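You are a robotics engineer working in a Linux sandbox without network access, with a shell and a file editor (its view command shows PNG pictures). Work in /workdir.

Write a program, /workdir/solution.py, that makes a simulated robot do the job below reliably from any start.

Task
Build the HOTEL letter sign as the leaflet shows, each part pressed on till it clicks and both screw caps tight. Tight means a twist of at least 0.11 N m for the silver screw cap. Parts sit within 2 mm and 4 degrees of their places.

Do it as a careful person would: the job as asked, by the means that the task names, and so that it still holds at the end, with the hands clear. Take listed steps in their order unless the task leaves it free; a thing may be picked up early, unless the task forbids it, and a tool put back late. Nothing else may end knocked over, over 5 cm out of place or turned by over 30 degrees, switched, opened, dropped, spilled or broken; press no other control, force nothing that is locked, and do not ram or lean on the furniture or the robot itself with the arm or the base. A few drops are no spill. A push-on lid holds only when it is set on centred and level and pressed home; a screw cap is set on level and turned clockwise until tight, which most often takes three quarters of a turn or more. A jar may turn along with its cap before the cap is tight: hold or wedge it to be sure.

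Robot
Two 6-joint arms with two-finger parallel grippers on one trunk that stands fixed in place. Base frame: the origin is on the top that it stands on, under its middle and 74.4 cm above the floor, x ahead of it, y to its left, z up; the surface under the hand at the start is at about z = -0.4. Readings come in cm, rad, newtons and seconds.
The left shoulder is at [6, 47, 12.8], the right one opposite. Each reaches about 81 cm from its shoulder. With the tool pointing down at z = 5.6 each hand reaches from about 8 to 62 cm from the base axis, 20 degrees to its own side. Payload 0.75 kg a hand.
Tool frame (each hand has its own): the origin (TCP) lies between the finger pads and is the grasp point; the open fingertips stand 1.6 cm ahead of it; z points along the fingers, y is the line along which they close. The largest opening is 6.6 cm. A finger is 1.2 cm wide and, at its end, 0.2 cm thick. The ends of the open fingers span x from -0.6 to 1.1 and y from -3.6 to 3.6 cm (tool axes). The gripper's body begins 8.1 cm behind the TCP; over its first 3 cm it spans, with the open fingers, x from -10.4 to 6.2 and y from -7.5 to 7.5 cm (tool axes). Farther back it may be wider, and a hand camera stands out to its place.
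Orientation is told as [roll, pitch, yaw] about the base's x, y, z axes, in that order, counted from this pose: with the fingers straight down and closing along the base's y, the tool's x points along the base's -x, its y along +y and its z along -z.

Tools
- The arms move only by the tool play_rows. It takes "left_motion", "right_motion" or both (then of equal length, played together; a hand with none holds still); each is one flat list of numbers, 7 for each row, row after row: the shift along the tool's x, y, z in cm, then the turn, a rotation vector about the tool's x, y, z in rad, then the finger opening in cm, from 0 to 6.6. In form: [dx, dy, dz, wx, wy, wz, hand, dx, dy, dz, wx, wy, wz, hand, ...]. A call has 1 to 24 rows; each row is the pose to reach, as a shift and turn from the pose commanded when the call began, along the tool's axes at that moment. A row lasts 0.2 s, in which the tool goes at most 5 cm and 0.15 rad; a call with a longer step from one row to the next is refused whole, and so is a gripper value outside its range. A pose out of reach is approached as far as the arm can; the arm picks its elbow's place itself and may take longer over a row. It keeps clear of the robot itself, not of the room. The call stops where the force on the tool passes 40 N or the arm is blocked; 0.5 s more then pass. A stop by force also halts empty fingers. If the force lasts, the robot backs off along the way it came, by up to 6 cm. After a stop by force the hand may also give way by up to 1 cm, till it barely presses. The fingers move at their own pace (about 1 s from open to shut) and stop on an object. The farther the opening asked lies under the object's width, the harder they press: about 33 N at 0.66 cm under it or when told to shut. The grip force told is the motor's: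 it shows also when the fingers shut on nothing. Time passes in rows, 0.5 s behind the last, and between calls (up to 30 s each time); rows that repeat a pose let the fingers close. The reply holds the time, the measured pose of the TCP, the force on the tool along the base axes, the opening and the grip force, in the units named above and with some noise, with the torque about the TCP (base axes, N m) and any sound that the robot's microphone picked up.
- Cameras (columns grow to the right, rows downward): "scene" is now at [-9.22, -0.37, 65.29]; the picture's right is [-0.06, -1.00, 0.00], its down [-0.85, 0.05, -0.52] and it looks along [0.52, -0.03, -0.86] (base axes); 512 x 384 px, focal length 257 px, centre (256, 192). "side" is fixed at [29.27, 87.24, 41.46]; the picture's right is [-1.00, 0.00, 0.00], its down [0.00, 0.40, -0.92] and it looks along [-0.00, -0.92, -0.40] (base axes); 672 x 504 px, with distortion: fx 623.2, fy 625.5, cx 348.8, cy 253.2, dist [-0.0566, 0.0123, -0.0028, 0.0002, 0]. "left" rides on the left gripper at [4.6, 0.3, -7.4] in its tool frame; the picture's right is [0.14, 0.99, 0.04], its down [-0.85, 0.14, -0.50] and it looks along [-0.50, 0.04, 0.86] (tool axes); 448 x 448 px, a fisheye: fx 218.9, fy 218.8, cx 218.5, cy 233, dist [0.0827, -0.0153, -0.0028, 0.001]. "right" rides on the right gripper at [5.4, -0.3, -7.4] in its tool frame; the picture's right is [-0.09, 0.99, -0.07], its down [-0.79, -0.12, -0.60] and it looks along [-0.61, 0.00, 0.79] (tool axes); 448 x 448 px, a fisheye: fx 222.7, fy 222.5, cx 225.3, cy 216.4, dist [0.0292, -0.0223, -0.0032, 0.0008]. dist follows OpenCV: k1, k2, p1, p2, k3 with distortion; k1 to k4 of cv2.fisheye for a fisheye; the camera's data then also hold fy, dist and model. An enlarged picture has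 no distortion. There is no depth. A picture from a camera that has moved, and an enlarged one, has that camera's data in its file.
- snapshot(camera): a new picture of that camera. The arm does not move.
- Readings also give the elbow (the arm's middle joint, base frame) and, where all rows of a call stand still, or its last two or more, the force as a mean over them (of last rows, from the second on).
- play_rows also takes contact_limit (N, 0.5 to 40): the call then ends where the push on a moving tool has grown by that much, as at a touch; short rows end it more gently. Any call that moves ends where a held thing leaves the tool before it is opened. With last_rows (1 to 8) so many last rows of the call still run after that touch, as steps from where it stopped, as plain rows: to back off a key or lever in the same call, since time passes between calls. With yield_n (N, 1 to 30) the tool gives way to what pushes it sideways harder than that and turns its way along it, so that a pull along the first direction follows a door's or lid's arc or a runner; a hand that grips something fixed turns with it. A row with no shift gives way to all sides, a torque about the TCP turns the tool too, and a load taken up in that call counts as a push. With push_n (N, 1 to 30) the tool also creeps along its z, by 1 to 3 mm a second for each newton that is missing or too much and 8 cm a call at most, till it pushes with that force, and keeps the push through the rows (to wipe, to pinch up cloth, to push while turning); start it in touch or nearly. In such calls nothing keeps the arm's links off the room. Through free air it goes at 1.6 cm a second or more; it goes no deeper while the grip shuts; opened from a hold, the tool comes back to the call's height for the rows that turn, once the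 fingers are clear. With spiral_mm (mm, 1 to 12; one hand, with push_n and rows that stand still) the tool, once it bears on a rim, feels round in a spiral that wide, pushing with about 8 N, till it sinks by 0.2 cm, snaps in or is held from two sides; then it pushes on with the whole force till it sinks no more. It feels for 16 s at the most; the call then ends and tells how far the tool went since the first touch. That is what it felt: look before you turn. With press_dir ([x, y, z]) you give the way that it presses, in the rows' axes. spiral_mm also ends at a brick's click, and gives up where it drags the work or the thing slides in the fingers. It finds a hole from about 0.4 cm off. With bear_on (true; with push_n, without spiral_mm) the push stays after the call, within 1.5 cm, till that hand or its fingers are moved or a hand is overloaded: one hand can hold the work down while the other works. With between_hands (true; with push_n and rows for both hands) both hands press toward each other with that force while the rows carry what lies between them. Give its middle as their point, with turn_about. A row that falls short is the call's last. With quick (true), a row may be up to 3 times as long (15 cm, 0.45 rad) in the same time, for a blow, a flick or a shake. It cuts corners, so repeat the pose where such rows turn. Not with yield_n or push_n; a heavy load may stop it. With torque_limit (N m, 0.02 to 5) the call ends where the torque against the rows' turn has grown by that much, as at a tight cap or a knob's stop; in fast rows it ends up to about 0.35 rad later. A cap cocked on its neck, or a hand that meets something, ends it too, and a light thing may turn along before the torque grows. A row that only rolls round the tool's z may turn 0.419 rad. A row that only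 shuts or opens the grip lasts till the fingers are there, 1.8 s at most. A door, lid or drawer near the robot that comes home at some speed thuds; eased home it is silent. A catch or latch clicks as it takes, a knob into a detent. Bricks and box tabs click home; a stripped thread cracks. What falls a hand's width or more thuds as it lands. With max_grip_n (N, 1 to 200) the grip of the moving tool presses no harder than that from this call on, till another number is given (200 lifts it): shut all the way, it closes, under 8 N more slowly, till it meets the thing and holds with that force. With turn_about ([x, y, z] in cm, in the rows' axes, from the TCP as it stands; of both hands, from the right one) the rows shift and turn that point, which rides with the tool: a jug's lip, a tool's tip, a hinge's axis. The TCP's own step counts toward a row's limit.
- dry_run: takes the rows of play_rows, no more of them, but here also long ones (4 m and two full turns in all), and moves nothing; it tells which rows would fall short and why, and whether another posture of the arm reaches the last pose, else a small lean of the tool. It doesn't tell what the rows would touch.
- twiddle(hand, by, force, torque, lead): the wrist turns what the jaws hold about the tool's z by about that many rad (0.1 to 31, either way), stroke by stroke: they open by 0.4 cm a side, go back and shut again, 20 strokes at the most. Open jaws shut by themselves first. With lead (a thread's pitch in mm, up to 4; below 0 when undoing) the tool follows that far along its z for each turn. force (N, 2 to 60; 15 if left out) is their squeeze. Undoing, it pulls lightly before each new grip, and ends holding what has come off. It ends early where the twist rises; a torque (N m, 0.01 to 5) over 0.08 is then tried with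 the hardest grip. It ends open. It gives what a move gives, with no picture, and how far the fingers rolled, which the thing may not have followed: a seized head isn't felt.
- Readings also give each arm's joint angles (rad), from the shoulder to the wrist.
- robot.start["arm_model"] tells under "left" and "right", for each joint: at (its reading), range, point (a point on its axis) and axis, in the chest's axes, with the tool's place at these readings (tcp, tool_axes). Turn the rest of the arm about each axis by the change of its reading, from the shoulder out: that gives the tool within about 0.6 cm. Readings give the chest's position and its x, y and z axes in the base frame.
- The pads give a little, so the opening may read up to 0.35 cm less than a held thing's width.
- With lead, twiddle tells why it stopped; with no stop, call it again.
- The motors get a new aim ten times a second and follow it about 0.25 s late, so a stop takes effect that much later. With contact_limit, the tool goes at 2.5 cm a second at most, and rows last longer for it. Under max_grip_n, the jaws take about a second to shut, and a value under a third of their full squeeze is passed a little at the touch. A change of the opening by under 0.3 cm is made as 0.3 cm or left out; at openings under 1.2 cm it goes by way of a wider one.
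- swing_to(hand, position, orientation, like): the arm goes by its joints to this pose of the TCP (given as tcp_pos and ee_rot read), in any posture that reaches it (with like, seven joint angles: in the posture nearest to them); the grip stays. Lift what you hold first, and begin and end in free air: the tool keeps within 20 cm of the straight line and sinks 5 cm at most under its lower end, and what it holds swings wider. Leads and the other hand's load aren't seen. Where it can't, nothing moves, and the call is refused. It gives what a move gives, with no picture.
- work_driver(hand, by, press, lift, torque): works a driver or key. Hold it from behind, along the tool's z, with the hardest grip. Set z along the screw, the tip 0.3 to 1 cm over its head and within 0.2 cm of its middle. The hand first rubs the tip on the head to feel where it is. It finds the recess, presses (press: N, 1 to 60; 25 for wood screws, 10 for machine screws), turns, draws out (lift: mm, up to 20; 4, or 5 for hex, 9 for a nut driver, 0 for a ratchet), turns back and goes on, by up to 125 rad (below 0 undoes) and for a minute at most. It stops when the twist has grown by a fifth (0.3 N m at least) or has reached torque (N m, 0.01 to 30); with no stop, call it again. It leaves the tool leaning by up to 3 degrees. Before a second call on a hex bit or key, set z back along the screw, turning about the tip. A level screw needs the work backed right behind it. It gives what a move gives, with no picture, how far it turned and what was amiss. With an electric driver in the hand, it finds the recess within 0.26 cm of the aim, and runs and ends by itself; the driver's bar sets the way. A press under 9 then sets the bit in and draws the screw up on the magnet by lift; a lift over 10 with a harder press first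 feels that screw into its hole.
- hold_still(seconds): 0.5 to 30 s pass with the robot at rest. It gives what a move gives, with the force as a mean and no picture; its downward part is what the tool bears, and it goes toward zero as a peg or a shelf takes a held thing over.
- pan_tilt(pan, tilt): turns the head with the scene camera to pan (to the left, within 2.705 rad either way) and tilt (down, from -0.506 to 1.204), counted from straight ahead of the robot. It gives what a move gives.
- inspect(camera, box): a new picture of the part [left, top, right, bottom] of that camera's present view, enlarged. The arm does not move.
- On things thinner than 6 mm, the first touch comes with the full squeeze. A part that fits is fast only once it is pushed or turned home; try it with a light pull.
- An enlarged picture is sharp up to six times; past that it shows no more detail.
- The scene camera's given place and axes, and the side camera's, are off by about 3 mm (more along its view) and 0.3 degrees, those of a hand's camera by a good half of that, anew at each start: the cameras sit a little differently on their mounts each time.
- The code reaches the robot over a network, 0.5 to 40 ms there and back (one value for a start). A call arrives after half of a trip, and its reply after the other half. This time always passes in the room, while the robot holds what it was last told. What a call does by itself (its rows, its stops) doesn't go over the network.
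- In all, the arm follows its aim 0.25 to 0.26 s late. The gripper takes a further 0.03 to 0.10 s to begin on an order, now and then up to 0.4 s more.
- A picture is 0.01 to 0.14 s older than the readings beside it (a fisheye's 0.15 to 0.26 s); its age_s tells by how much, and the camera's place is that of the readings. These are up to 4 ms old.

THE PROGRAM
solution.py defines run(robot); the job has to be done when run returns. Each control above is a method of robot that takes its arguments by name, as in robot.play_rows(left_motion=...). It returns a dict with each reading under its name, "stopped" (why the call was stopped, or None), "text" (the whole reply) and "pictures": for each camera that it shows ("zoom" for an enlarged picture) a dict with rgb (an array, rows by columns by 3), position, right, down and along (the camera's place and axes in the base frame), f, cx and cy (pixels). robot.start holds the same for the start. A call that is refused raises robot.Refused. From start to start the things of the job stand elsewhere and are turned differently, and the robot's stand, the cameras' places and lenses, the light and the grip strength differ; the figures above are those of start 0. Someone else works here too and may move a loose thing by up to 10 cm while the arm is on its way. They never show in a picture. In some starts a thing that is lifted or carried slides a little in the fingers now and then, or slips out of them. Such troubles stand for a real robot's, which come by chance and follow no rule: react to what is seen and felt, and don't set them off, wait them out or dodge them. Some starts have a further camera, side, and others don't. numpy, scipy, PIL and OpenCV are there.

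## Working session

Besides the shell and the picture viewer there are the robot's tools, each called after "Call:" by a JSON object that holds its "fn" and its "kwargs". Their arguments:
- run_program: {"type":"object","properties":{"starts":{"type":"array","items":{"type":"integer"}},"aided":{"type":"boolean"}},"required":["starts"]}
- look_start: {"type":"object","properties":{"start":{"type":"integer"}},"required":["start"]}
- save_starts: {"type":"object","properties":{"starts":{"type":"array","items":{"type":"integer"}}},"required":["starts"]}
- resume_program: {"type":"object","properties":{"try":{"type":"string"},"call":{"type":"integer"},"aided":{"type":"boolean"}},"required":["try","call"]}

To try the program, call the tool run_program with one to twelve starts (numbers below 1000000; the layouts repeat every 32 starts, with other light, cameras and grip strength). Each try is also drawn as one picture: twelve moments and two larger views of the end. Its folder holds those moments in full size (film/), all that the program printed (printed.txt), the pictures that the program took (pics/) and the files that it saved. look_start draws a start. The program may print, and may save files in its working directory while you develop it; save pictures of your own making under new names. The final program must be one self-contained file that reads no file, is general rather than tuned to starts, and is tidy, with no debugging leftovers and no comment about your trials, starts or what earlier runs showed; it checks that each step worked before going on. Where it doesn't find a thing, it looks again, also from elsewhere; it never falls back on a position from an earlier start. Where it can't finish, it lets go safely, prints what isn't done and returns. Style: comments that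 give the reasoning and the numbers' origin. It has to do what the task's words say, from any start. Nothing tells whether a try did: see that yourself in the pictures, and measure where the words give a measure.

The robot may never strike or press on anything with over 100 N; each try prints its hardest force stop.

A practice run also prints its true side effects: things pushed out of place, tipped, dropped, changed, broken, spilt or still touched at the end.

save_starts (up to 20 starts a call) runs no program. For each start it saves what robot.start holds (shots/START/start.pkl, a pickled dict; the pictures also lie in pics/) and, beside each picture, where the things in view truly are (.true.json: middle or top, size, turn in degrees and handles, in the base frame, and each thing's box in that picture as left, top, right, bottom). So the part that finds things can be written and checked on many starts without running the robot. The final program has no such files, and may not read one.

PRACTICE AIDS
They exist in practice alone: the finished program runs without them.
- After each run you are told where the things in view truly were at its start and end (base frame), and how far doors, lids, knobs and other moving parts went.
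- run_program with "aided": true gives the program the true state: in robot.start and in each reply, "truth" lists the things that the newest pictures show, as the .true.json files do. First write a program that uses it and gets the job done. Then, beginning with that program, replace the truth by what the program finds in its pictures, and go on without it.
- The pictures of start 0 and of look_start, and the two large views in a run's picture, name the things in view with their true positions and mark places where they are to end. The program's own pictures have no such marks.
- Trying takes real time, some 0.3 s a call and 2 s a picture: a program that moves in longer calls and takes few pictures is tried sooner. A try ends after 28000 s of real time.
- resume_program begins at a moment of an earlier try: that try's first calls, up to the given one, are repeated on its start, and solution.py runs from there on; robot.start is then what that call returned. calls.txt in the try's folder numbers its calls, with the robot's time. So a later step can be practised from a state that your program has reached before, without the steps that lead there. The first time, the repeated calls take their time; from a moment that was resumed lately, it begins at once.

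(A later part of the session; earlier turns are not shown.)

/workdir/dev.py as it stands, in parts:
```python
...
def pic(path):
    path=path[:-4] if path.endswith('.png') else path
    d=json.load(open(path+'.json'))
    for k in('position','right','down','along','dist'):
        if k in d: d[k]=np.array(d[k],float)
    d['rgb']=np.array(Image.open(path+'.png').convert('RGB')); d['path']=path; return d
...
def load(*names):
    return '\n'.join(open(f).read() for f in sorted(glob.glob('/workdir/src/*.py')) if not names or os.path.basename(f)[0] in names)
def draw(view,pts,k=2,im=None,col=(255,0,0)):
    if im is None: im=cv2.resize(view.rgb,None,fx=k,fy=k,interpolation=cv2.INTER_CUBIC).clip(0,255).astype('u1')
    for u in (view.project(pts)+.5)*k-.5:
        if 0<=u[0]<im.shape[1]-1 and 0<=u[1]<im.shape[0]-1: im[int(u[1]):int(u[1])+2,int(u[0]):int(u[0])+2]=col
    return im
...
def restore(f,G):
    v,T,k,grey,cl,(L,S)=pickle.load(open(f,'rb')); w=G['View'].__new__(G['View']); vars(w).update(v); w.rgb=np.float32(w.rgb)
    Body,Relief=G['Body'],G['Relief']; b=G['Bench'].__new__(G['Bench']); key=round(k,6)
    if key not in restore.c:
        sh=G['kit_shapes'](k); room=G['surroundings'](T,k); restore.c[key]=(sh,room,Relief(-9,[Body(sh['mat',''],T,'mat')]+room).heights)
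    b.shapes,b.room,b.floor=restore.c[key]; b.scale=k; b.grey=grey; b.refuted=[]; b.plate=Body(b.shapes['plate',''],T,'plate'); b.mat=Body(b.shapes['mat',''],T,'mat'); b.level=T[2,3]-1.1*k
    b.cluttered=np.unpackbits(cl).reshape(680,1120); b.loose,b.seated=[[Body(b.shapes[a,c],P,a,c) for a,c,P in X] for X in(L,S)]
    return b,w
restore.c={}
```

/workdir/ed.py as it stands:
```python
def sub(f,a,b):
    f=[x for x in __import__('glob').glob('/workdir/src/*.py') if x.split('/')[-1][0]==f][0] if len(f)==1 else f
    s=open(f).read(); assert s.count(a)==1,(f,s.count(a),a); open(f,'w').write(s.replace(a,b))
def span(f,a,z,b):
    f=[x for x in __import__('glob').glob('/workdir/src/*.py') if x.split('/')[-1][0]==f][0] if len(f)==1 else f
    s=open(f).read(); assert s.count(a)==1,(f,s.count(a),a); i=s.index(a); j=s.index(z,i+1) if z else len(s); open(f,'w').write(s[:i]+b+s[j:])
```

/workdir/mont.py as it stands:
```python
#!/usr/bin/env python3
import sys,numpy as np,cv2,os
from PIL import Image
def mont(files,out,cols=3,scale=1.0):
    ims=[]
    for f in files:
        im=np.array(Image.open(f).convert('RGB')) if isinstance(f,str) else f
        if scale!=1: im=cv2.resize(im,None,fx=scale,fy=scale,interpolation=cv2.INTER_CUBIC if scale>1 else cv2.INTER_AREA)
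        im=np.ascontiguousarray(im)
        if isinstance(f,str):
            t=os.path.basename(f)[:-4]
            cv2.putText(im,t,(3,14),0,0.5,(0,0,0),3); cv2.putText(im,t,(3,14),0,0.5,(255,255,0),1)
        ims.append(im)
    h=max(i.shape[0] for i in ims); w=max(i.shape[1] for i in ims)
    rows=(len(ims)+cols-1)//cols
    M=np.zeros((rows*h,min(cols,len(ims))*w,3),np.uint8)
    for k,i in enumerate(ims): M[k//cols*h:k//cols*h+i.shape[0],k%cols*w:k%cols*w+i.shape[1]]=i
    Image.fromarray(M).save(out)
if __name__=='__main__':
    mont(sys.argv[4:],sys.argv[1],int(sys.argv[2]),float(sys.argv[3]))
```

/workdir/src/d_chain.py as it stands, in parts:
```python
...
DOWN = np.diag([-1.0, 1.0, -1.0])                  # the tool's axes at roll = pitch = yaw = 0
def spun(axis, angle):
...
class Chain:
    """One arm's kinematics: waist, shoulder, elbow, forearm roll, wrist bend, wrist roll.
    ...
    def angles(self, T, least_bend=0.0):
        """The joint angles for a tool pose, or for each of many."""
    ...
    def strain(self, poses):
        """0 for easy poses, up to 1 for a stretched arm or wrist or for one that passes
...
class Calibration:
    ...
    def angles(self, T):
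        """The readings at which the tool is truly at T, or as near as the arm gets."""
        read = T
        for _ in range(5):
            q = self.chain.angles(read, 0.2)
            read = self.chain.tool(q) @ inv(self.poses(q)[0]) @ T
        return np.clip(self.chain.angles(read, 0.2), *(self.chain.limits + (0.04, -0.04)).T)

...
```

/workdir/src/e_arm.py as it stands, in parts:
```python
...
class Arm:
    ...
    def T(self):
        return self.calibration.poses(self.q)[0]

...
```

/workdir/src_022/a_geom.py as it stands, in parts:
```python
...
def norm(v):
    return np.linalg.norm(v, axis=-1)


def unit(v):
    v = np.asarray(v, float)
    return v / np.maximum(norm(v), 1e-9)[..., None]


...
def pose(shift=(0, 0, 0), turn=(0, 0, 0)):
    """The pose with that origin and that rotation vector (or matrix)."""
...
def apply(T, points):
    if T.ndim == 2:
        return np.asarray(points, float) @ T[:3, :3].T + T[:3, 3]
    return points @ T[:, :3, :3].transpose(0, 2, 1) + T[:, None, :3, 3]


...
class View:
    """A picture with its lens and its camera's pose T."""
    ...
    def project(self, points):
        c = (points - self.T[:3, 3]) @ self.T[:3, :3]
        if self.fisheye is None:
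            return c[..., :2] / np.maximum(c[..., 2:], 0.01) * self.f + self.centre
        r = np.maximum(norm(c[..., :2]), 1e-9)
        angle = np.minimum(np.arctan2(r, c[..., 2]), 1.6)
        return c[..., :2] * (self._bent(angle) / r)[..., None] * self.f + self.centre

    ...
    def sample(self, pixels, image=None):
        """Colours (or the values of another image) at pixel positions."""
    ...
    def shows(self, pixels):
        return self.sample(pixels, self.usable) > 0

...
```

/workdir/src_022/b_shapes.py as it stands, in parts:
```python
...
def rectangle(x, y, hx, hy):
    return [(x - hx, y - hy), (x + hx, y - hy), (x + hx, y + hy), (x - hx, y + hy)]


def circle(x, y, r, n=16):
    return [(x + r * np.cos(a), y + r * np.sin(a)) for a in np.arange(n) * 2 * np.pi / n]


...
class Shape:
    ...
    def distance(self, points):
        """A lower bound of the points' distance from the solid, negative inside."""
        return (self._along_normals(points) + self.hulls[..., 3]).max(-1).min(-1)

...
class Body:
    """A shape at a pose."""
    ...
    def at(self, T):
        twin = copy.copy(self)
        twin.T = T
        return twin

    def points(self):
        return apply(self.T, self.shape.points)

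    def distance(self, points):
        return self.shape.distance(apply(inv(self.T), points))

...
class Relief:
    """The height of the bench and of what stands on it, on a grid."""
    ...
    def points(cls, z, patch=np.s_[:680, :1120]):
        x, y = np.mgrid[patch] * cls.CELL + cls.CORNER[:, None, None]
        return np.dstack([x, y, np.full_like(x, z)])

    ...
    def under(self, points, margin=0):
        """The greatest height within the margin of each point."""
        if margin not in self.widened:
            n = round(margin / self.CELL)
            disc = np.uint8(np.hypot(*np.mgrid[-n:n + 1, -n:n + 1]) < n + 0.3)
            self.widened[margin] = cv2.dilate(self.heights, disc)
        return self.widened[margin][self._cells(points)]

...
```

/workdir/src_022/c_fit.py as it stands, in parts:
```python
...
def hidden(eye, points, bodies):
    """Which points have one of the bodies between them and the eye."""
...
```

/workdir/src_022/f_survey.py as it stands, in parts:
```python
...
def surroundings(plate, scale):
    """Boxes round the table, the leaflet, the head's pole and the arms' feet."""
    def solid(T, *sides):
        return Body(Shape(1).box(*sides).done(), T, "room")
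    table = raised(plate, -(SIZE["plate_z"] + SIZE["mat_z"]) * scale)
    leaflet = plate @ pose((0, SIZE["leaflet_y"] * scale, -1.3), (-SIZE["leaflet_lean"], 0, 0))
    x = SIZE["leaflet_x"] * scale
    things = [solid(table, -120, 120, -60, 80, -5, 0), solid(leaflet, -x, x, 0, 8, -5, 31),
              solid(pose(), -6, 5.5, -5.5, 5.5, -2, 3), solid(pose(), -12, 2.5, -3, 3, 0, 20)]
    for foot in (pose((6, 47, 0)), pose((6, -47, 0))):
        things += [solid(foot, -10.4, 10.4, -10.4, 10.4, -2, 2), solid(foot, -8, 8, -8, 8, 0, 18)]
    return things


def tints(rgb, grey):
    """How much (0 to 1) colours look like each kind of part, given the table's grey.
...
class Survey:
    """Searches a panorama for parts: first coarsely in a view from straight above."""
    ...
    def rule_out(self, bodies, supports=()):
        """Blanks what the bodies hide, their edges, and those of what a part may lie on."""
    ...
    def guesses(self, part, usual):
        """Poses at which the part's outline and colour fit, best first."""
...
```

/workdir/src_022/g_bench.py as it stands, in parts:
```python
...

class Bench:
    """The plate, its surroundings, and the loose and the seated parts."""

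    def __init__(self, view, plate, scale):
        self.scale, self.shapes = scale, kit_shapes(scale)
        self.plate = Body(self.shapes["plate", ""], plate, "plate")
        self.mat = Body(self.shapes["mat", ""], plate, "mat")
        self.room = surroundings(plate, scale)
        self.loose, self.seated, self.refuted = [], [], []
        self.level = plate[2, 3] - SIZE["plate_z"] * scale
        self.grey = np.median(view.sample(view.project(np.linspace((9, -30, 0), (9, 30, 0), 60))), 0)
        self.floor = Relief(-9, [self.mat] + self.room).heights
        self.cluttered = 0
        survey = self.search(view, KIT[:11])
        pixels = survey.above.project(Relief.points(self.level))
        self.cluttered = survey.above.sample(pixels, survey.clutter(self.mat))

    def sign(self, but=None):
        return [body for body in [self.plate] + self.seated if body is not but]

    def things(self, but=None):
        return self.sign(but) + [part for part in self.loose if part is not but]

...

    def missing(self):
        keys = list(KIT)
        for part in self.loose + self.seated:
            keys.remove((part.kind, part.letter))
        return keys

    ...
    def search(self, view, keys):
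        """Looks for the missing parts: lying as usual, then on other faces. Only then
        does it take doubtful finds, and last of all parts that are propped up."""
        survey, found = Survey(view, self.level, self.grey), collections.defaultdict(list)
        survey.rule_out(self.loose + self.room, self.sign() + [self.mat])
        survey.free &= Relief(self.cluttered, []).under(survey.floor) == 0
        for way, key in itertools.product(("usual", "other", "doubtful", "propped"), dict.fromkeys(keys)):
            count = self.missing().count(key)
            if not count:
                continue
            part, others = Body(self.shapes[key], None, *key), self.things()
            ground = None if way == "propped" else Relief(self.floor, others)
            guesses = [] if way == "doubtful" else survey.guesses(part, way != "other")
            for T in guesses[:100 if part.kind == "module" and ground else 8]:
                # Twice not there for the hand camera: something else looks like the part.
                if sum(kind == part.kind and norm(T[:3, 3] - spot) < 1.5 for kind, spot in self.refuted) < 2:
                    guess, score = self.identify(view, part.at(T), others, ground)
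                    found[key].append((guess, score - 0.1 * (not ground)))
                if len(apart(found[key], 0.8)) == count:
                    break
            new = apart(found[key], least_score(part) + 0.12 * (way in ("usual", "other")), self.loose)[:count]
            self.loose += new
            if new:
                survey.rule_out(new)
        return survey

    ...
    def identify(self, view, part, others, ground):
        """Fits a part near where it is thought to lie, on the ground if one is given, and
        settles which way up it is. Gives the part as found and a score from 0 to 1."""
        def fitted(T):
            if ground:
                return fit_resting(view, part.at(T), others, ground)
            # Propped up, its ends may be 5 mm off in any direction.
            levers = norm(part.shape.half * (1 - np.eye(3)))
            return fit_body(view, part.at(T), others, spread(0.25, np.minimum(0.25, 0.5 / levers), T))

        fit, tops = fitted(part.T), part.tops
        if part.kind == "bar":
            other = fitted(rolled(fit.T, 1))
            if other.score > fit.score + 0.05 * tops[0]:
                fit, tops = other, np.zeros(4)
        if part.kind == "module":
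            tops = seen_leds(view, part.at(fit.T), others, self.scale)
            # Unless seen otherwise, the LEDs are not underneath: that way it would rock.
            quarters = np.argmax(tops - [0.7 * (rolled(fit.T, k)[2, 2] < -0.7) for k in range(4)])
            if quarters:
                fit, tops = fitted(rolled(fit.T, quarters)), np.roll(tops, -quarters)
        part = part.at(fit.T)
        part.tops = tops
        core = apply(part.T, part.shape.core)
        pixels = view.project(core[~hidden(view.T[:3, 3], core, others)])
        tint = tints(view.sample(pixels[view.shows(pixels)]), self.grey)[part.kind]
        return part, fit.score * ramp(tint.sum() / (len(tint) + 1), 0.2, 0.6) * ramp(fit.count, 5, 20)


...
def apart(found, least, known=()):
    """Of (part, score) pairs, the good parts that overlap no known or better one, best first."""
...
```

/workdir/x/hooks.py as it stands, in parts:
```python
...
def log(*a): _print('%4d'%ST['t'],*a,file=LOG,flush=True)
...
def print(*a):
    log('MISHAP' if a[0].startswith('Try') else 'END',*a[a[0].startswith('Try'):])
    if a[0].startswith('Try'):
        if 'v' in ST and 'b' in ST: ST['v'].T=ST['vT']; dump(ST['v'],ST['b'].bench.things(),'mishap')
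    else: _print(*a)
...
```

View /workdir/v/a.png

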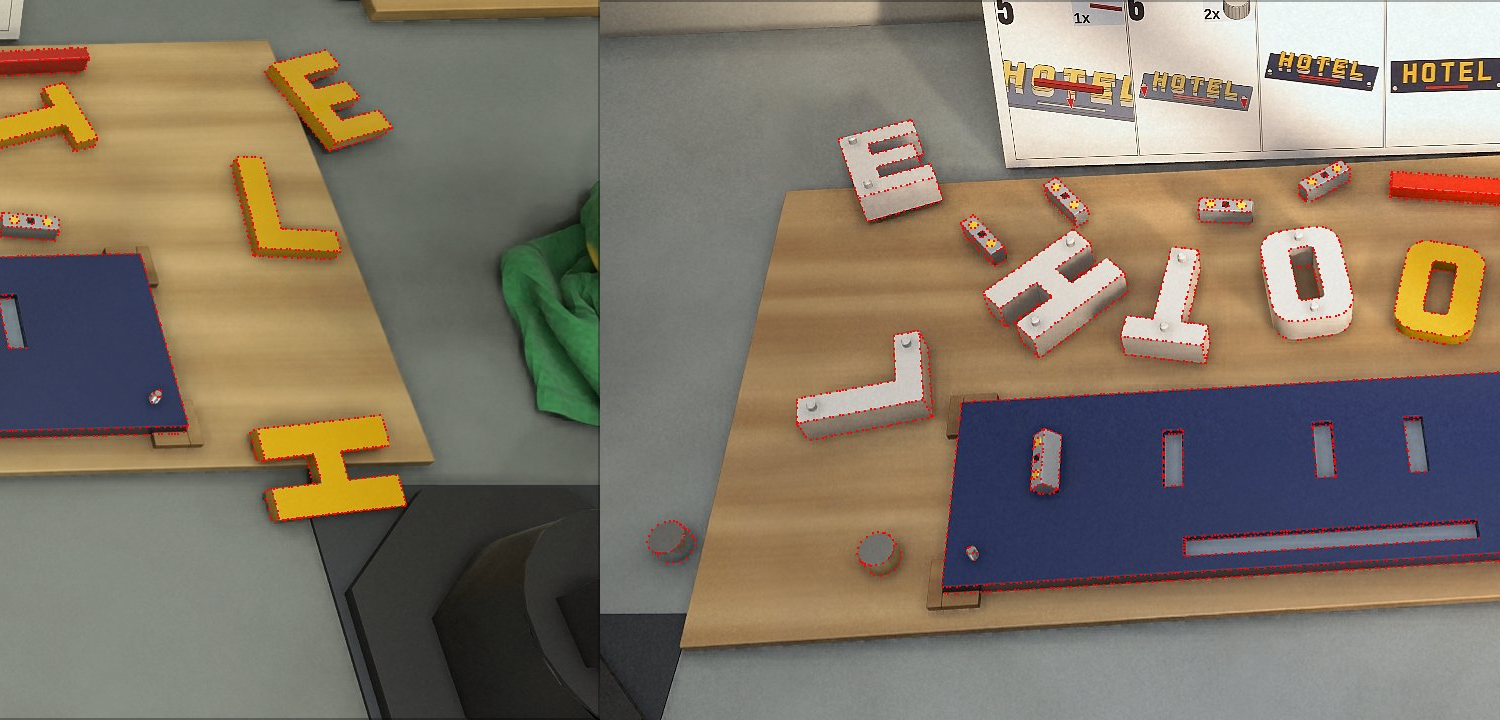

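```bash
cd /workdir && ./seg 024_start51 520 570 | tail -12; ./crop 024_start51 12 25 29 024_start53 108 112 113; cat > t19.py <<'EOF'
from dev import *
import time,sys
exec(load(*'abcdefg'))
np.set_printoptions(precision=2,suppress=True,linewidth=200)
for d in sorted(glob.glob('runs/02[24]_*')):
  out={}
  for f in sorted(glob.glob(d+'/???.pkl')):
    b,view=restore(f,globals()); eye=view.T[:3,3]
    for p in b.loose+b.seated:
        if p.kind!='block': continue
        core=apply(p.T,p.shape.core); px=view.project(core[~hidden(eye,core,b.things(p))]); px=px[view.shows(px)]
        if len(px)>10:
            r,g,bb=np.log((view.sample(px)+10)/(b.grey+10)).T; out.setdefault(round(view.f[0],1),[]).append((np.median(r-bb),np.median(r-g)))
  print(d[-2:],b.grey.round(),[np.median(v,0) for v in out.values()])
EOF
OMP_NUM_THREADS=1 python3 t19.py
```

```text
 525 #55 SURVEY missing [('module' '')] scale .996 [25.52 -1.73 1.5]
 525 MISHAP there is no way to grasp the module
 525 #56 SURVEY missing [] scale .996 [25.52 -1.73 1.5]
 525 MOVE module left [61.94 63.99 .16] -> [22.94 18.16 2.58] stage lean 40 30 w 3.99 cost 4.4 wall 756
 561 #57 look .31/40 [.13 .29 .11] part .62 [.23 .05 .25 -.32 -.64 -.51] [0 0 -1 -1]
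 561 #57 look .31/40 [.13 .29 .11] took False .61/0.75 w 6.60 miss [-1.02 -.17 5.14]
 561 MOVE module left [62.17 64.04 .42] -> [27.17 4.68 2.1] stage lean 35 10 w 1.35 cost 8.3 wall 768
 566 HEARD None stopped in row 4 (left hand): the force on the tool passed its limit at 57 N (the readings are from after the stop); th
 566 #57 look .31/40 [.13 .29 .11] took None .61/0.75 w 6.60 miss [-1.65 -.67 4.83]
 566 MISHAP stopped in row 4 (left hand): the force on the tool passed its limit at 57 N (the readings are from after the stop); the co
34 [169. 144. 134.] [array([-0.05, -0.06], dtype=float32), array([-0.03, -0.09], dtype=float32)]
37 [152. 151. 139.] [array([0.07, 0.12], dtype=float32), array([0.25, 0.09], dtype=float32)]
38 [153. 157. 127.] [array([0.03, 0.16], dtype=float32)]
39 [159. 163. 153.] [array([0.04, 0.08], dtype=float32), array([0.1 , 0.08], dtype=float32)]
40 [175. 172. 164.] [array([-0.02, -0.01], dtype=float32), array([ 0.04, -0.  ], dtype=float32)]
41 [174. 173. 162.] [array([0.05, 0.05], dtype=float32), array([0.09, 0.02], dtype=float32)]
42 [155. 155. 148.] [array([0.06, 0.05], dtype=float32), array([0.09, 0.05], dtype=float32)]
56 [243. 249. 244.] [array([0.11, 0.06], dtype=float32), array([0.14, 0.14], dtype=float32)]
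38 [152. 157. 127.] [array([0.04, 0.17], dtype=float32), array([-0.11, -0.05], dtype=float32)]
43 [172. 168. 163.] [array([0.08, 0.06], dtype=float32), array([0.17, 0.13], dtype=float32)]
44 [169. 187. 168.] [array([0.06, 0.09], dtype=float32), array([0.16, 0.14], dtype=float32)]
45 [134. 146. 143.] [array([0.13, 0.11], dtype=float32), array([0.18, 0.11], dtype=float32)]
46 [132. 127. 118.] [array([0.01, 0.05], dtype=float32), array([0.  , 0.03], dtype=float32)]
47 [178. 192. 187.] [array([0.06, 0.05], dtype=float32), array([0.06, 0.04], dtype=float32)]
48 [138. 159. 146.] [array([0.13, 0.11], dtype=float32), array([0.05, 0.12], dtype=float32)]
49 [150. 137. 133.] [array([-0.03, -0.07], dtype=float32), array([ 0.02, -0.03], dtype=float32)]
50 [189. 200. 185.] [array([0.11, 0.05], dtype=float32), array([0.06, 0.11], dtype=float32)]
51 [145. 149. 148.] [array([0.33, 0.15], dtype=float32), array([0.25, 0.17], dtype=float32)]
52 [171. 163. 141.] [array([-0.01, -0.01], dtype=float32), array([-0.06, -0.1 ], dtype=float32)]
53 [131. 136. 126.] [array([0.05, 0.01], dtype=float32), array([0.09, 0.09], dtype=float32)]
```

View /workdir/v/a.png

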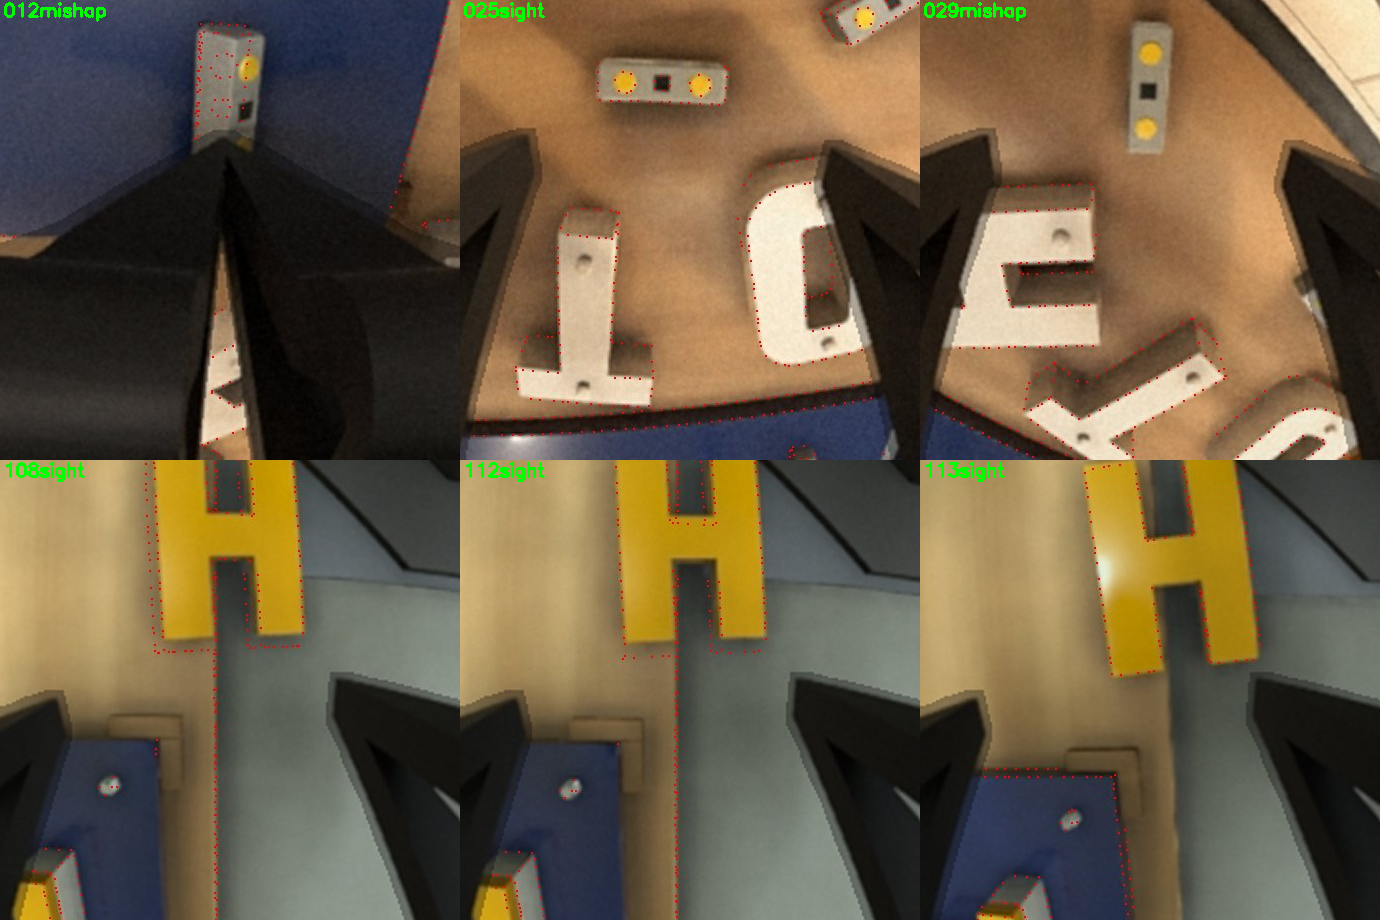

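```bash
cd /workdir && cat > t20.py <<'EOF'
from dev import *
exec(load(*'abcdefg'))
ims=[]
def outline(sy):
    L=[]
    def poly(p,z): 
        p=np.c_[np.array(p)+(6,sy),np.full(len(p),z)]; L.append(np.linspace(p,np.roll(p,1,0),max(2,120//len(p))).reshape(-1,3))
    poly(rectangle(0,0,10.2,10.2),0)
    a,c=10.2,4.6
    poly([(a,c),(c,a),(-c,a),(-a,c),(-a,-c),(-c,-a),(c,-a),(a,-c)],1.0)
    poly(circle(0,0,7,40),1.0); poly(circle(0,0,7,40),7.9)
    return np.vstack(L)
for f,sy in(('runs/024_start53/001s.pkl',-47),('runs/024_start44/001s.pkl',47),('runs/024_start53/108.pkl',-47)):
    b,v=restore(f,globals()); v.rgb=255*(v.rgb/255)**.55
    if v.fisheye is None:
        j=json.load(open(sorted(glob.glob(os.path.dirname(f)+'/pics/*zoom.json'))[0])); v.T=pose(j['position'],np.array([j[k] for k in('right','down','along')]).T)
    im=draw(v,outline(sy),1); ims.append(im[-448:,-500:] if sy<0 and v.fisheye is None else im[-448:,:500])
cv2.imwrite('v/a.png',np.hstack(ims)[...,::-1])
EOF
python3 t20.py; ls start0/pics
```

```text
000_left.json
000_left.png
000_right.json
000_right.png
000_scene.json
000_scene.png
000_side.json
000_side.png
```

View /workdir/v/a.png

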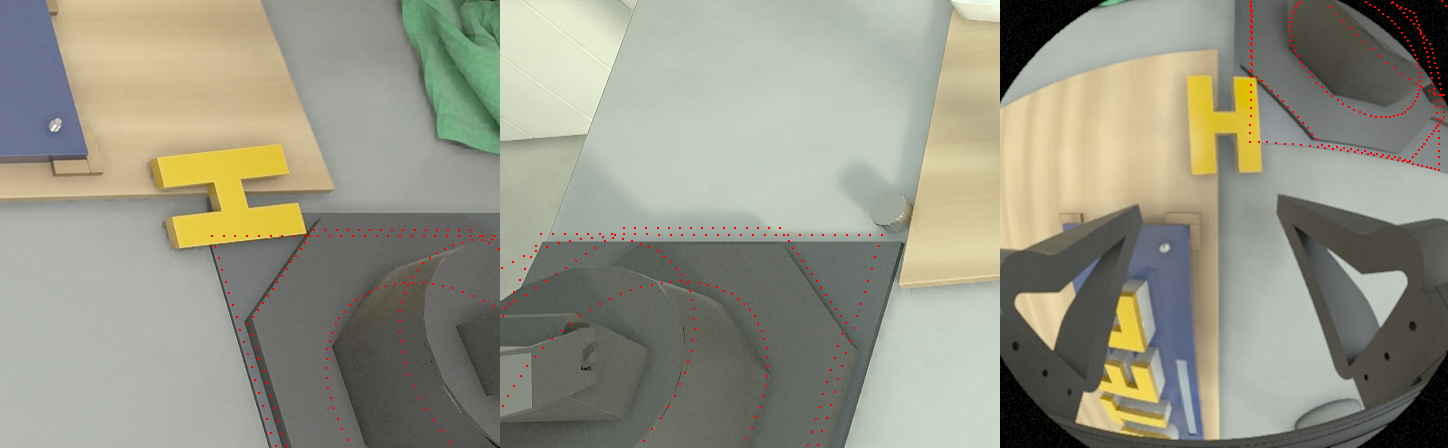

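```bash
cd /workdir && cat > t21.py <<'EOF'
from dev import *
exec(load(*'abcdefgh'))
np.set_printoptions(precision=2,suppress=True,linewidth=200)
for s in (0,1,2,3,12,21):
    st=pickle.load(open(f'shots/{s}/start.pkl','rb'))
    cs=[Chain(st['arm_model'][h],np.array(st['chest position'])) for h in('left','right')]
    print(s,[c.shoulder for c in cs])
c=cs[0]; print(c.limits.T)
for r in (10,12,14,16,18,20):
    print(r,[(c.angles(T)[[1,2,4]],np.isfinite(c.strain(T[None]))[0]*1) for T in [pose(c.shoulder*[1,1,0]+(r,0,2),spun('y',-l)@DOWN) for l in(-.3,0,.3)]])
EOF
python3 t21.py | sed 's/array//g; s/np.int64//g'
```

```text
0 [([ 5.99, 46.99, 12.81]), ([  5.99, -47.01,  12.81])]
1 [([ 5.99, 47.  , 12.79]), ([  5.99, -47.  ,  12.79])]
2 [([ 5.99, 47.02, 12.78]), ([  5.99, -46.98,  12.78])]
3 [([ 5.98, 46.99, 12.8 ]), ([  5.98, -47.01,  12.8 ])]
12 [([ 6.  , 46.99, 12.79]), ([  6.  , -47.01,  12.79])]
21 [([ 5.99, 46.97, 12.8 ]), ([  5.99, -47.03,  12.8 ])]
[[-3.05 -1.62 -0.16 -3.05 -1.83 -3.06]
 [ 3.05  1.42  2.91  3.05  2.2   3.05]]
10 [(([-0.15,  2.54,  1.05]), (1)), (([-0.47,  2.69,  0.93]), (1)), (([-0.9 ,  2.84,  0.9 ]), (0))]
12 [(([-0.07,  2.48,  1.04]), (1)), (([-0.36,  2.64,  0.87]), (1)), (([-0.71,  2.8 ,  0.75]), (0))]
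14 [(([-0.  ,  2.41,  1.03]), (1)), (([-0.27,  2.58,  0.83]), (1)), (([-0.55,  2.76,  0.64]), (0))]
16 [(([0.06, 2.35, 1.03]), (1)), (([-0.18,  2.52,  0.8 ]), (1)), (([-0.43,  2.71,  0.56]), (1))]
18 [(([0.12, 2.28, 1.04]), (1)), (([-0.1 ,  2.46,  0.78]), (1)), (([-0.32,  2.65,  0.51]), (1))]
20 [(([0.18, 2.21, 1.06]), (1)), (([-0.03,  2.4 ,  0.78]), (1)), (([-0.22,  2.6 ,  0.47]), (1))]
```

```bash
cd /workdir && cat > p1.py <<'EOF'
from ed import *
span('f','    for foot in (pose((6, 47, 0))','    return things','''    # A foot is a thin octagon, 20 cm across, with a turret of 15 cm on it.
    for side, (x, y) in itertools.product((-47, 47), ((10.2, 4.6), (7.4, 7.4), (4.6, 10.2))):
        things += [solid(pose((6, side, 0)), *np.multiply((-x, x, -y, y), share), -2, top)
                   for share, top in ((1, 0.4), (0.8, 18))]
''')
sub('g','''        self.floor = Relief(-9''','''        self.patches = Relief.points(self.level)[160:480:12, 200:920:12].reshape(-1, 3)
        self.colours = view.sample(view.project(self.patches))
        self.floor = Relief(-9''')
sub('g','''    def missing(self):''','''    def grey_in(self, view):
        """The table's grey as a view would show it: each camera has its own colour cast."""
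        pixels = view.project(self.patches)
        pairs = np.array([view.sample(pixels), self.colours]) + 10
        new, old = pairs[:, view.shows(pixels) & (abs(pairs - 160) < 95).all((0, 2))]
        gain = np.median(unit(new / old), 0) if len(new) > 10 else np.ones(3)
        return (self.grey + 10) * gain / gain[1] - 10

    def missing(self):''')
sub('g','Survey(view, self.level, self.grey)','Survey(view, self.level, self.grey_in(view))')
sub('g','view.shows(pixels)]), self.grey)','view.shows(pixels)]), self.grey_in(view))')
sub('dev.py','    return b,w\n','''    s0=os.path.dirname(f)+'/001s.pkl'
    if s0 not in restore.c:
        w0=G['View'].__new__(G['View']); vars(w0).update(pickle.load(open(s0,'rb'))[0]); w0.rgb=np.float32(w0.rgb)
        P=Relief.points(b.level)[160:480:12, 200:920:12].reshape(-1, 3); restore.c[s0]=(P,w0.sample(w0.project(P)))
    b.patches,b.colours=restore.c[s0]
    return b,w
''')
sub('t19.py','(b.grey+10)','(b.grey_in(view)+10)')
EOF
python3 p1.py; export OMP_NUM_THREADS=1; python3 t19.py | sed 's/array//g; s/, dtype=float32//g; s/[(),]//g' | cut -c1-3,20-; python3 - <<'EOF'
import glob,re,collections
D=collections.defaultdict(list)
for f in glob.glob('/workdir/runs/02[24]*/log.txt'):
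    if '24_start51' in f: continue
    for l in open(f):
        if 'MOVE' in l: k=l.split()[2]; sc=None
        m=re.search(r' part ([\d.]+)',l)
        if m: sc=float(m[1])
        m=re.search(r'took True (?:[\d.]+/)?([\d.]+)',l)
        if m: D[k].append(sc); D[k+' 2cm'].append(float(m[1]))
        m=re.search(r'STANDS ([\d.]+)',l)
        if m: D[k+' seat'].append(float(m[1]))
        m=re.search(r'hold ([\d.]+)',l)
        if m: D[k+' hold'].append(float(m[1]))
for k in sorted(D): print(k,len(D[k]),sorted(D[k])[:9])
EOF
```

```text
34  [[0.05 0.01] [ 0.05 -0.  ]]
37  [[0.06 0.01] [0.18 0.07]]
38  [[0.04 0.04]]
39  [[0.1  0.05] [0.02 0.03]]
40  [[0.05 0.03] [0.03 0.04]]
41  [[0.08 0.01] [0.09 0.03]]
42  [[0.06 0.03] [0.05 0.03]]
56  [[0.02 0.  ] [0.07 0.03]]
38  [[0.05 0.04] [0.03 0.04]]
43  [[0.08 0.03] [0.07 0.03]]
44  [[0.07 0.03] [ 0.02 -0.  ]]
45  [[0.07 0.01] [0.08 0.02]]
46  [[0.06 0.03] [0.05 0.03]]
47  [[0.05 0.05] [0.06 0.05]]
48  [[0.08 0.05] [0.11 0.06]]
49  [[0.03 0.04] [0.03 0.03]]
50  [[0.04 0.06] [0.04 0.05]]
51  [[0.25 0.11] [0.14 0.06]]
52  [[0.11 0.01] [0.1  0.02]]
53  [[0.07 0.04] [0.05 0.03]]
bar 24 [0.8, 0.83, 0.84, 0.84, 0.86, 0.87, 0.87, 0.89, 0.89]
bar 2cm 24 [0.73, 0.79, 0.8, 0.8, 0.82, 0.84, 0.85, 0.86, 0.88]
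bar hold 50 [0.74, 0.75, 0.8, 0.82, 0.82, 0.84, 0.85, 0.86, 0.88]
bar seat 22 [0.83, 0.83, 0.86, 0.88, 0.9, 0.91, 0.91, 0.92, 0.92]
block 131 [0.79, 0.83, 0.84, 0.84, 0.85, 0.85, 0.87, 0.87, 0.88]
block 2cm 131 [0.82, 0.84, 0.84, 0.85, 0.85, 0.87, 0.88, 0.9, 0.91]
block hold 221 [0.75, 0.84, 0.84, 0.86, 0.86, 0.87, 0.87, 0.87, 0.87]
block seat 178 [0.87, 0.89, 0.91, 0.92, 0.92, 0.92, 0.92, 0.93, 0.93]
cap 43 [0.54, 0.58, 0.63, 0.64, 0.64, 0.64, 0.64, 0.64, 0.65]
cap 2cm 43 [0.55, 0.59, 0.6, 0.6, 0.61, 0.61, 0.62, 0.65, 0.66]
cap hold 76 [0.56, 0.62, 0.64, 0.64, 0.66, 0.69, 0.7, 0.72, 0.73]
cap seat 179 [0.52, 0.73, 0.74, 0.75, 0.75, 0.75, 0.76, 0.76, 0.77]
face 115 [0.69, 0.81, 0.84, 0.85, 0.86, 0.88, 0.88, 0.88, 0.89]
face 2cm 115 [0.91, 0.92, 0.92, 0.93, 0.93, 0.93, 0.93, 0.93, 0.94]
face hold 206 [0.86, 0.87, 0.89, 0.89, 0.9, 0.9, 0.9, 0.91, 0.91]
face seat 94 [0.55, 0.57, 0.9, 0.91, 0.91, 0.92, 0.92, 0.93, 0.93]
module 162 [0.68, 0.76, 0.77, 0.78, 0.78, 0.79, 0.79, 0.79, 0.8]
module 2cm 162 [0.56, 0.57, 0.6, 0.64, 0.71, 0.75, 0.75, 0.76, 0.77]
module hold 258 [0.68, 0.7, 0.74, 0.75, 0.76, 0.77, 0.77, 0.79, 0.79]
module seat 108 [0.88, 0.89, 0.9, 0.9, 0.91, 0.91, 0.91, 0.91, 0.92]
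```

```bash
cd /workdir && cat > p1.py <<'EOF'
from ed import *
sub('g','''        self.patches = Relief.points(self.level)[160:480:12, 200:920:12].reshape(-1, 3)
        self.colours = view.sample(view.project(self.patches))
''','''        self.patches, self.colours = grey_patches(view, self.grey)
''')
sub('g','''class Bench:
''','''def grey_patches(view, grey):
    """Places on the bench that look grey or white, and their colours."""
    points = Relief.points(0)[120:560:12, 120:1000:12]
    colours = view.sample(view.project(points))
    plain = tints(colours, grey)["block"] > 0.99
    return points[plain], colours[plain]


class Bench:
''')
sub('dev.py',"P=Relief.points(b.level)[160:480:12, 200:920:12].reshape(-1, 3); restore.c[s0]=(P,w0.sample(w0.project(P)))","restore.c[s0]=G['grey_patches'](w0,grey)")
sub('t19.py',"[np.median(v,0) for v in out.values()]","[np.percentile(np.array(v)[:,0],[5,50,95]) for v in out.values()]")
EOF
python3 p1.py; export OMP_NUM_THREADS=1; python3 t19.py | sed 's/array//g; s/, dtype=float32//g; s/[(),]//g' | cut -c1-3,20-
```

```text
34  [[-0.04  0.03  0.16] [-0.    0.05  0.18]]
37  [[-0.    0.04  0.34] [0.02 0.18 0.53]]
38  [[-0.07  0.01  0.19]]
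39  [[-0.03  0.04  0.23] [-0.07  0.01  0.12]]
40  [[-0.3   0.    0.12] [-0.21 -0.02  0.06]]
41  [[-0.08  0.04  0.12] [-0.06  0.05  0.16]]
42  [[-0.05  0.05  0.15] [-0.04  0.06  0.24]]
56  [[-0.09 -0.    0.21] [-0.08  0.07  0.15]]
38  [[-0.07  0.03  0.4 ] [-0.05  0.01  0.18]]
43  [[-0.02  0.06  0.07] [-0.03  0.07  0.2 ]]
44  [[-0.02  0.06  0.19] [-0.03  0.04  0.15]]
45  [[-0.04  0.06  0.43] [-0.04  0.08  0.46]]
46  [[-0.04  0.03  0.2 ] [-0.08  0.03  0.17]]
47  [[0.02 0.05 0.16] [0.03 0.06 0.27]]
48  [[0.01 0.06 0.19] [0.03 0.09 0.13]]
49  [[-0.02  0.04  0.19] [-0.05  0.04  0.19]]
50  [[-0.09  0.04  0.08] [0.01 0.05 0.17]]
51  [[0.06 0.16 0.36] [0.01 0.02 0.03]]
52  [[-0.02  0.04  0.27] [-0.02  0.04  0.14]]
53  [[0.01 0.08 0.21] [-0.03  0.03  0.1 ]]
```

```bash
cd /workdir && cat > t22.py <<'EOF'
from dev import *
import sys
exec(load(*'abcdefg'))
np.set_printoptions(precision=0,suppress=True,linewidth=200)
crops=[]
for d in sorted(glob.glob('runs/02[124]_*'))[int(sys.argv[1])::2]:
    fs=sorted(glob.glob(d+'/*s.pkl')); 
    for f in fs[::-1]:
        b,view=restore(f,globals())
        if view.fisheye is None and not any(p.kind=='cap' for p in b.seated): break
    b.loose=[p for p in b.loose if p.kind!='cap']
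    s=Survey(view,b.level,b.grey_in(view)); s.rule_out(b.loose+b.room,b.sign()+[b.mat]); s.free&=Relief(b.cluttered,[]).under(s.floor)==0
    part=Body(b.shapes['cap',''],None,'cap'); ground=Relief(b.floor,b.things()); line=d[-2:]+' %2d'%len(b.seated)
    for way in('usual','other','propped'):
        F=[b.identify(view,part.at(T),b.things(),None if way=='propped' else ground) for T in s.guesses(part,way!='other')[:20]]
        P=apart(F,.3); sc={id(p):(x,i) for i,(p,x) in enumerate(F)}
        if way=='usual': true=P[:2]
        else: P=[p for p in P if all(norm((p.T-t.T)[:3,3])>2 for t in true)]
        line+=' | '+' '.join('%.2f#%d m%d'%(*sc[id(p)],b.mat.distance(p.T[:3,3])) for p in P[:3 if way=='usual' else 1])
    print(line,flush=True)
EOF
export OMP_NUM_THREADS=1; (timeout 570 python3 t22.py 0 > /tmp/a.txt 2>&1 & timeout 570 python3 t22.py 1 > /tmp/b.txt 2>&1; wait); cat /tmp/a.txt /tmp/b.txt | sed 's/0\././g'
```

```text
33  0 | .82#1 m0 .66#0 m2 | .56#6 m24 | .52#11 m3
40  2 | .92#0 m5 .80#1 m1 |  | .38#4 m13
34  3 | .93#0 m0 .88#1 m2 .37#17 m6 | .67#2 m25 | .52#13 m23
38  0 | .71#1 m1 .62#0 m3 .38#10 m28 | .56#15 m35 | .47#10 m27
40  2 | .92#0 m5 .80#1 m1 | .36#5 m20 | .38#4 m13
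42  0 | .81#1 m0 .79#0 m4 .37#4 m24 | .63#1 m27 | .50#5 m9
38  5 | .75#1 m1 .63#0 m3 .42#13 m37 | .56#17 m34 | .50#4 m35
44 16 | .79#0 m1 .67#16 m1 .61#17 m3 | .53#5 m26 | .62#14 m15
46  4 | .84#1 m0 .76#0 m0 .53#3 m36 | .67#2 m36 | .55#2 m34
48  0 | .91#1 m0 .66#0 m5 .35#2 m30 | .56#18 m38 | .55#9 m7
50 10 | .91#1 m0 .90#0 m0 .57#3 m35 | .67#16 m4 | .66#3 m34
52 15 | .85#1 m2 .81#0 m0 .32#4 m36 | .41#1 m33 | .47#2 m32
36  0 | .88#1 m0 .73#0 m2 | .61#5 m25 | .57#4 m9
56 14 | .83#0 m2 .75#1 m2 .33#6 m5 | .75#9 m26 | .51#5 m8
37  7 | .90#0 m0 .89#1 m0 .41#8 m4 | .56#13 m32 | .58#3 m4
39  0 | .88#0 m0 .84#1 m2 .53#4 m36 | .71#3 m35 | .56#4 m35
41 16 | .81#1 m0 .70#0 m2 .41#13 m38 | .51#14 m23 | .48#13 m37
56 16 | .78#0 m2 .73#1 m2 .37#9 m5 | .74#6 m26 | .50#6 m8
43  0 | .82#1 m0 .69#0 m7 .39#2 m42 | .72#7 m38 | .45#2 m42
45 11 | .80#1 m2 .62#0 m8 .47#4 m41 | .63#9 m4 | .59#3 m10
47 15 | .86#0 m0 .70#1 m1 .56#6 m38 | .57#4 m32 | .56#19 m2
49  9 | .86#0 m0 .67#1 m2 .45#3 m40 | .62#5 m4 | .57#8 m7
51  2 | .84#0 m0 .76#1 m1 .71#11 m0 | .63#16 m1 | .75#3 m0
53 14 | .82#0 m0 .62#1 m3 .46#13 m3 | .67#14 m4 | .47#4 m40
```

```bash
cd /workdir && cat > t23.py <<'EOF'
from dev import *
exec(load(*'abcdefg'))
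ims=[]
for d in sorted(glob.glob('runs/024_*')):
    b,v=restore(d+'/001s.pkl',globals())
    w=View(pic(sorted(glob.glob(d+'/pics/*scene.png'))[-1])); w.T=v.T
    X,Y=np.meshgrid(np.arange(-80,80,1/2.8),np.arange(60,-40,-1/2.8))
    im=w.sample(w.project(apply(b.plate.T,np.dstack([X,Y,X*0-1.9])))).astype('u1')
    for x in range(-60,61,20): im[::4,int((x+80)*2.8)]=(255,0,0)
    for y in (40,-20): im[int((60-y)*2.8),::4]=(255,0,0)
    ims.append(im)
mont(ims,'v/a.png',3)
EOF
python3 t23.py
```

```text
(no output)
```

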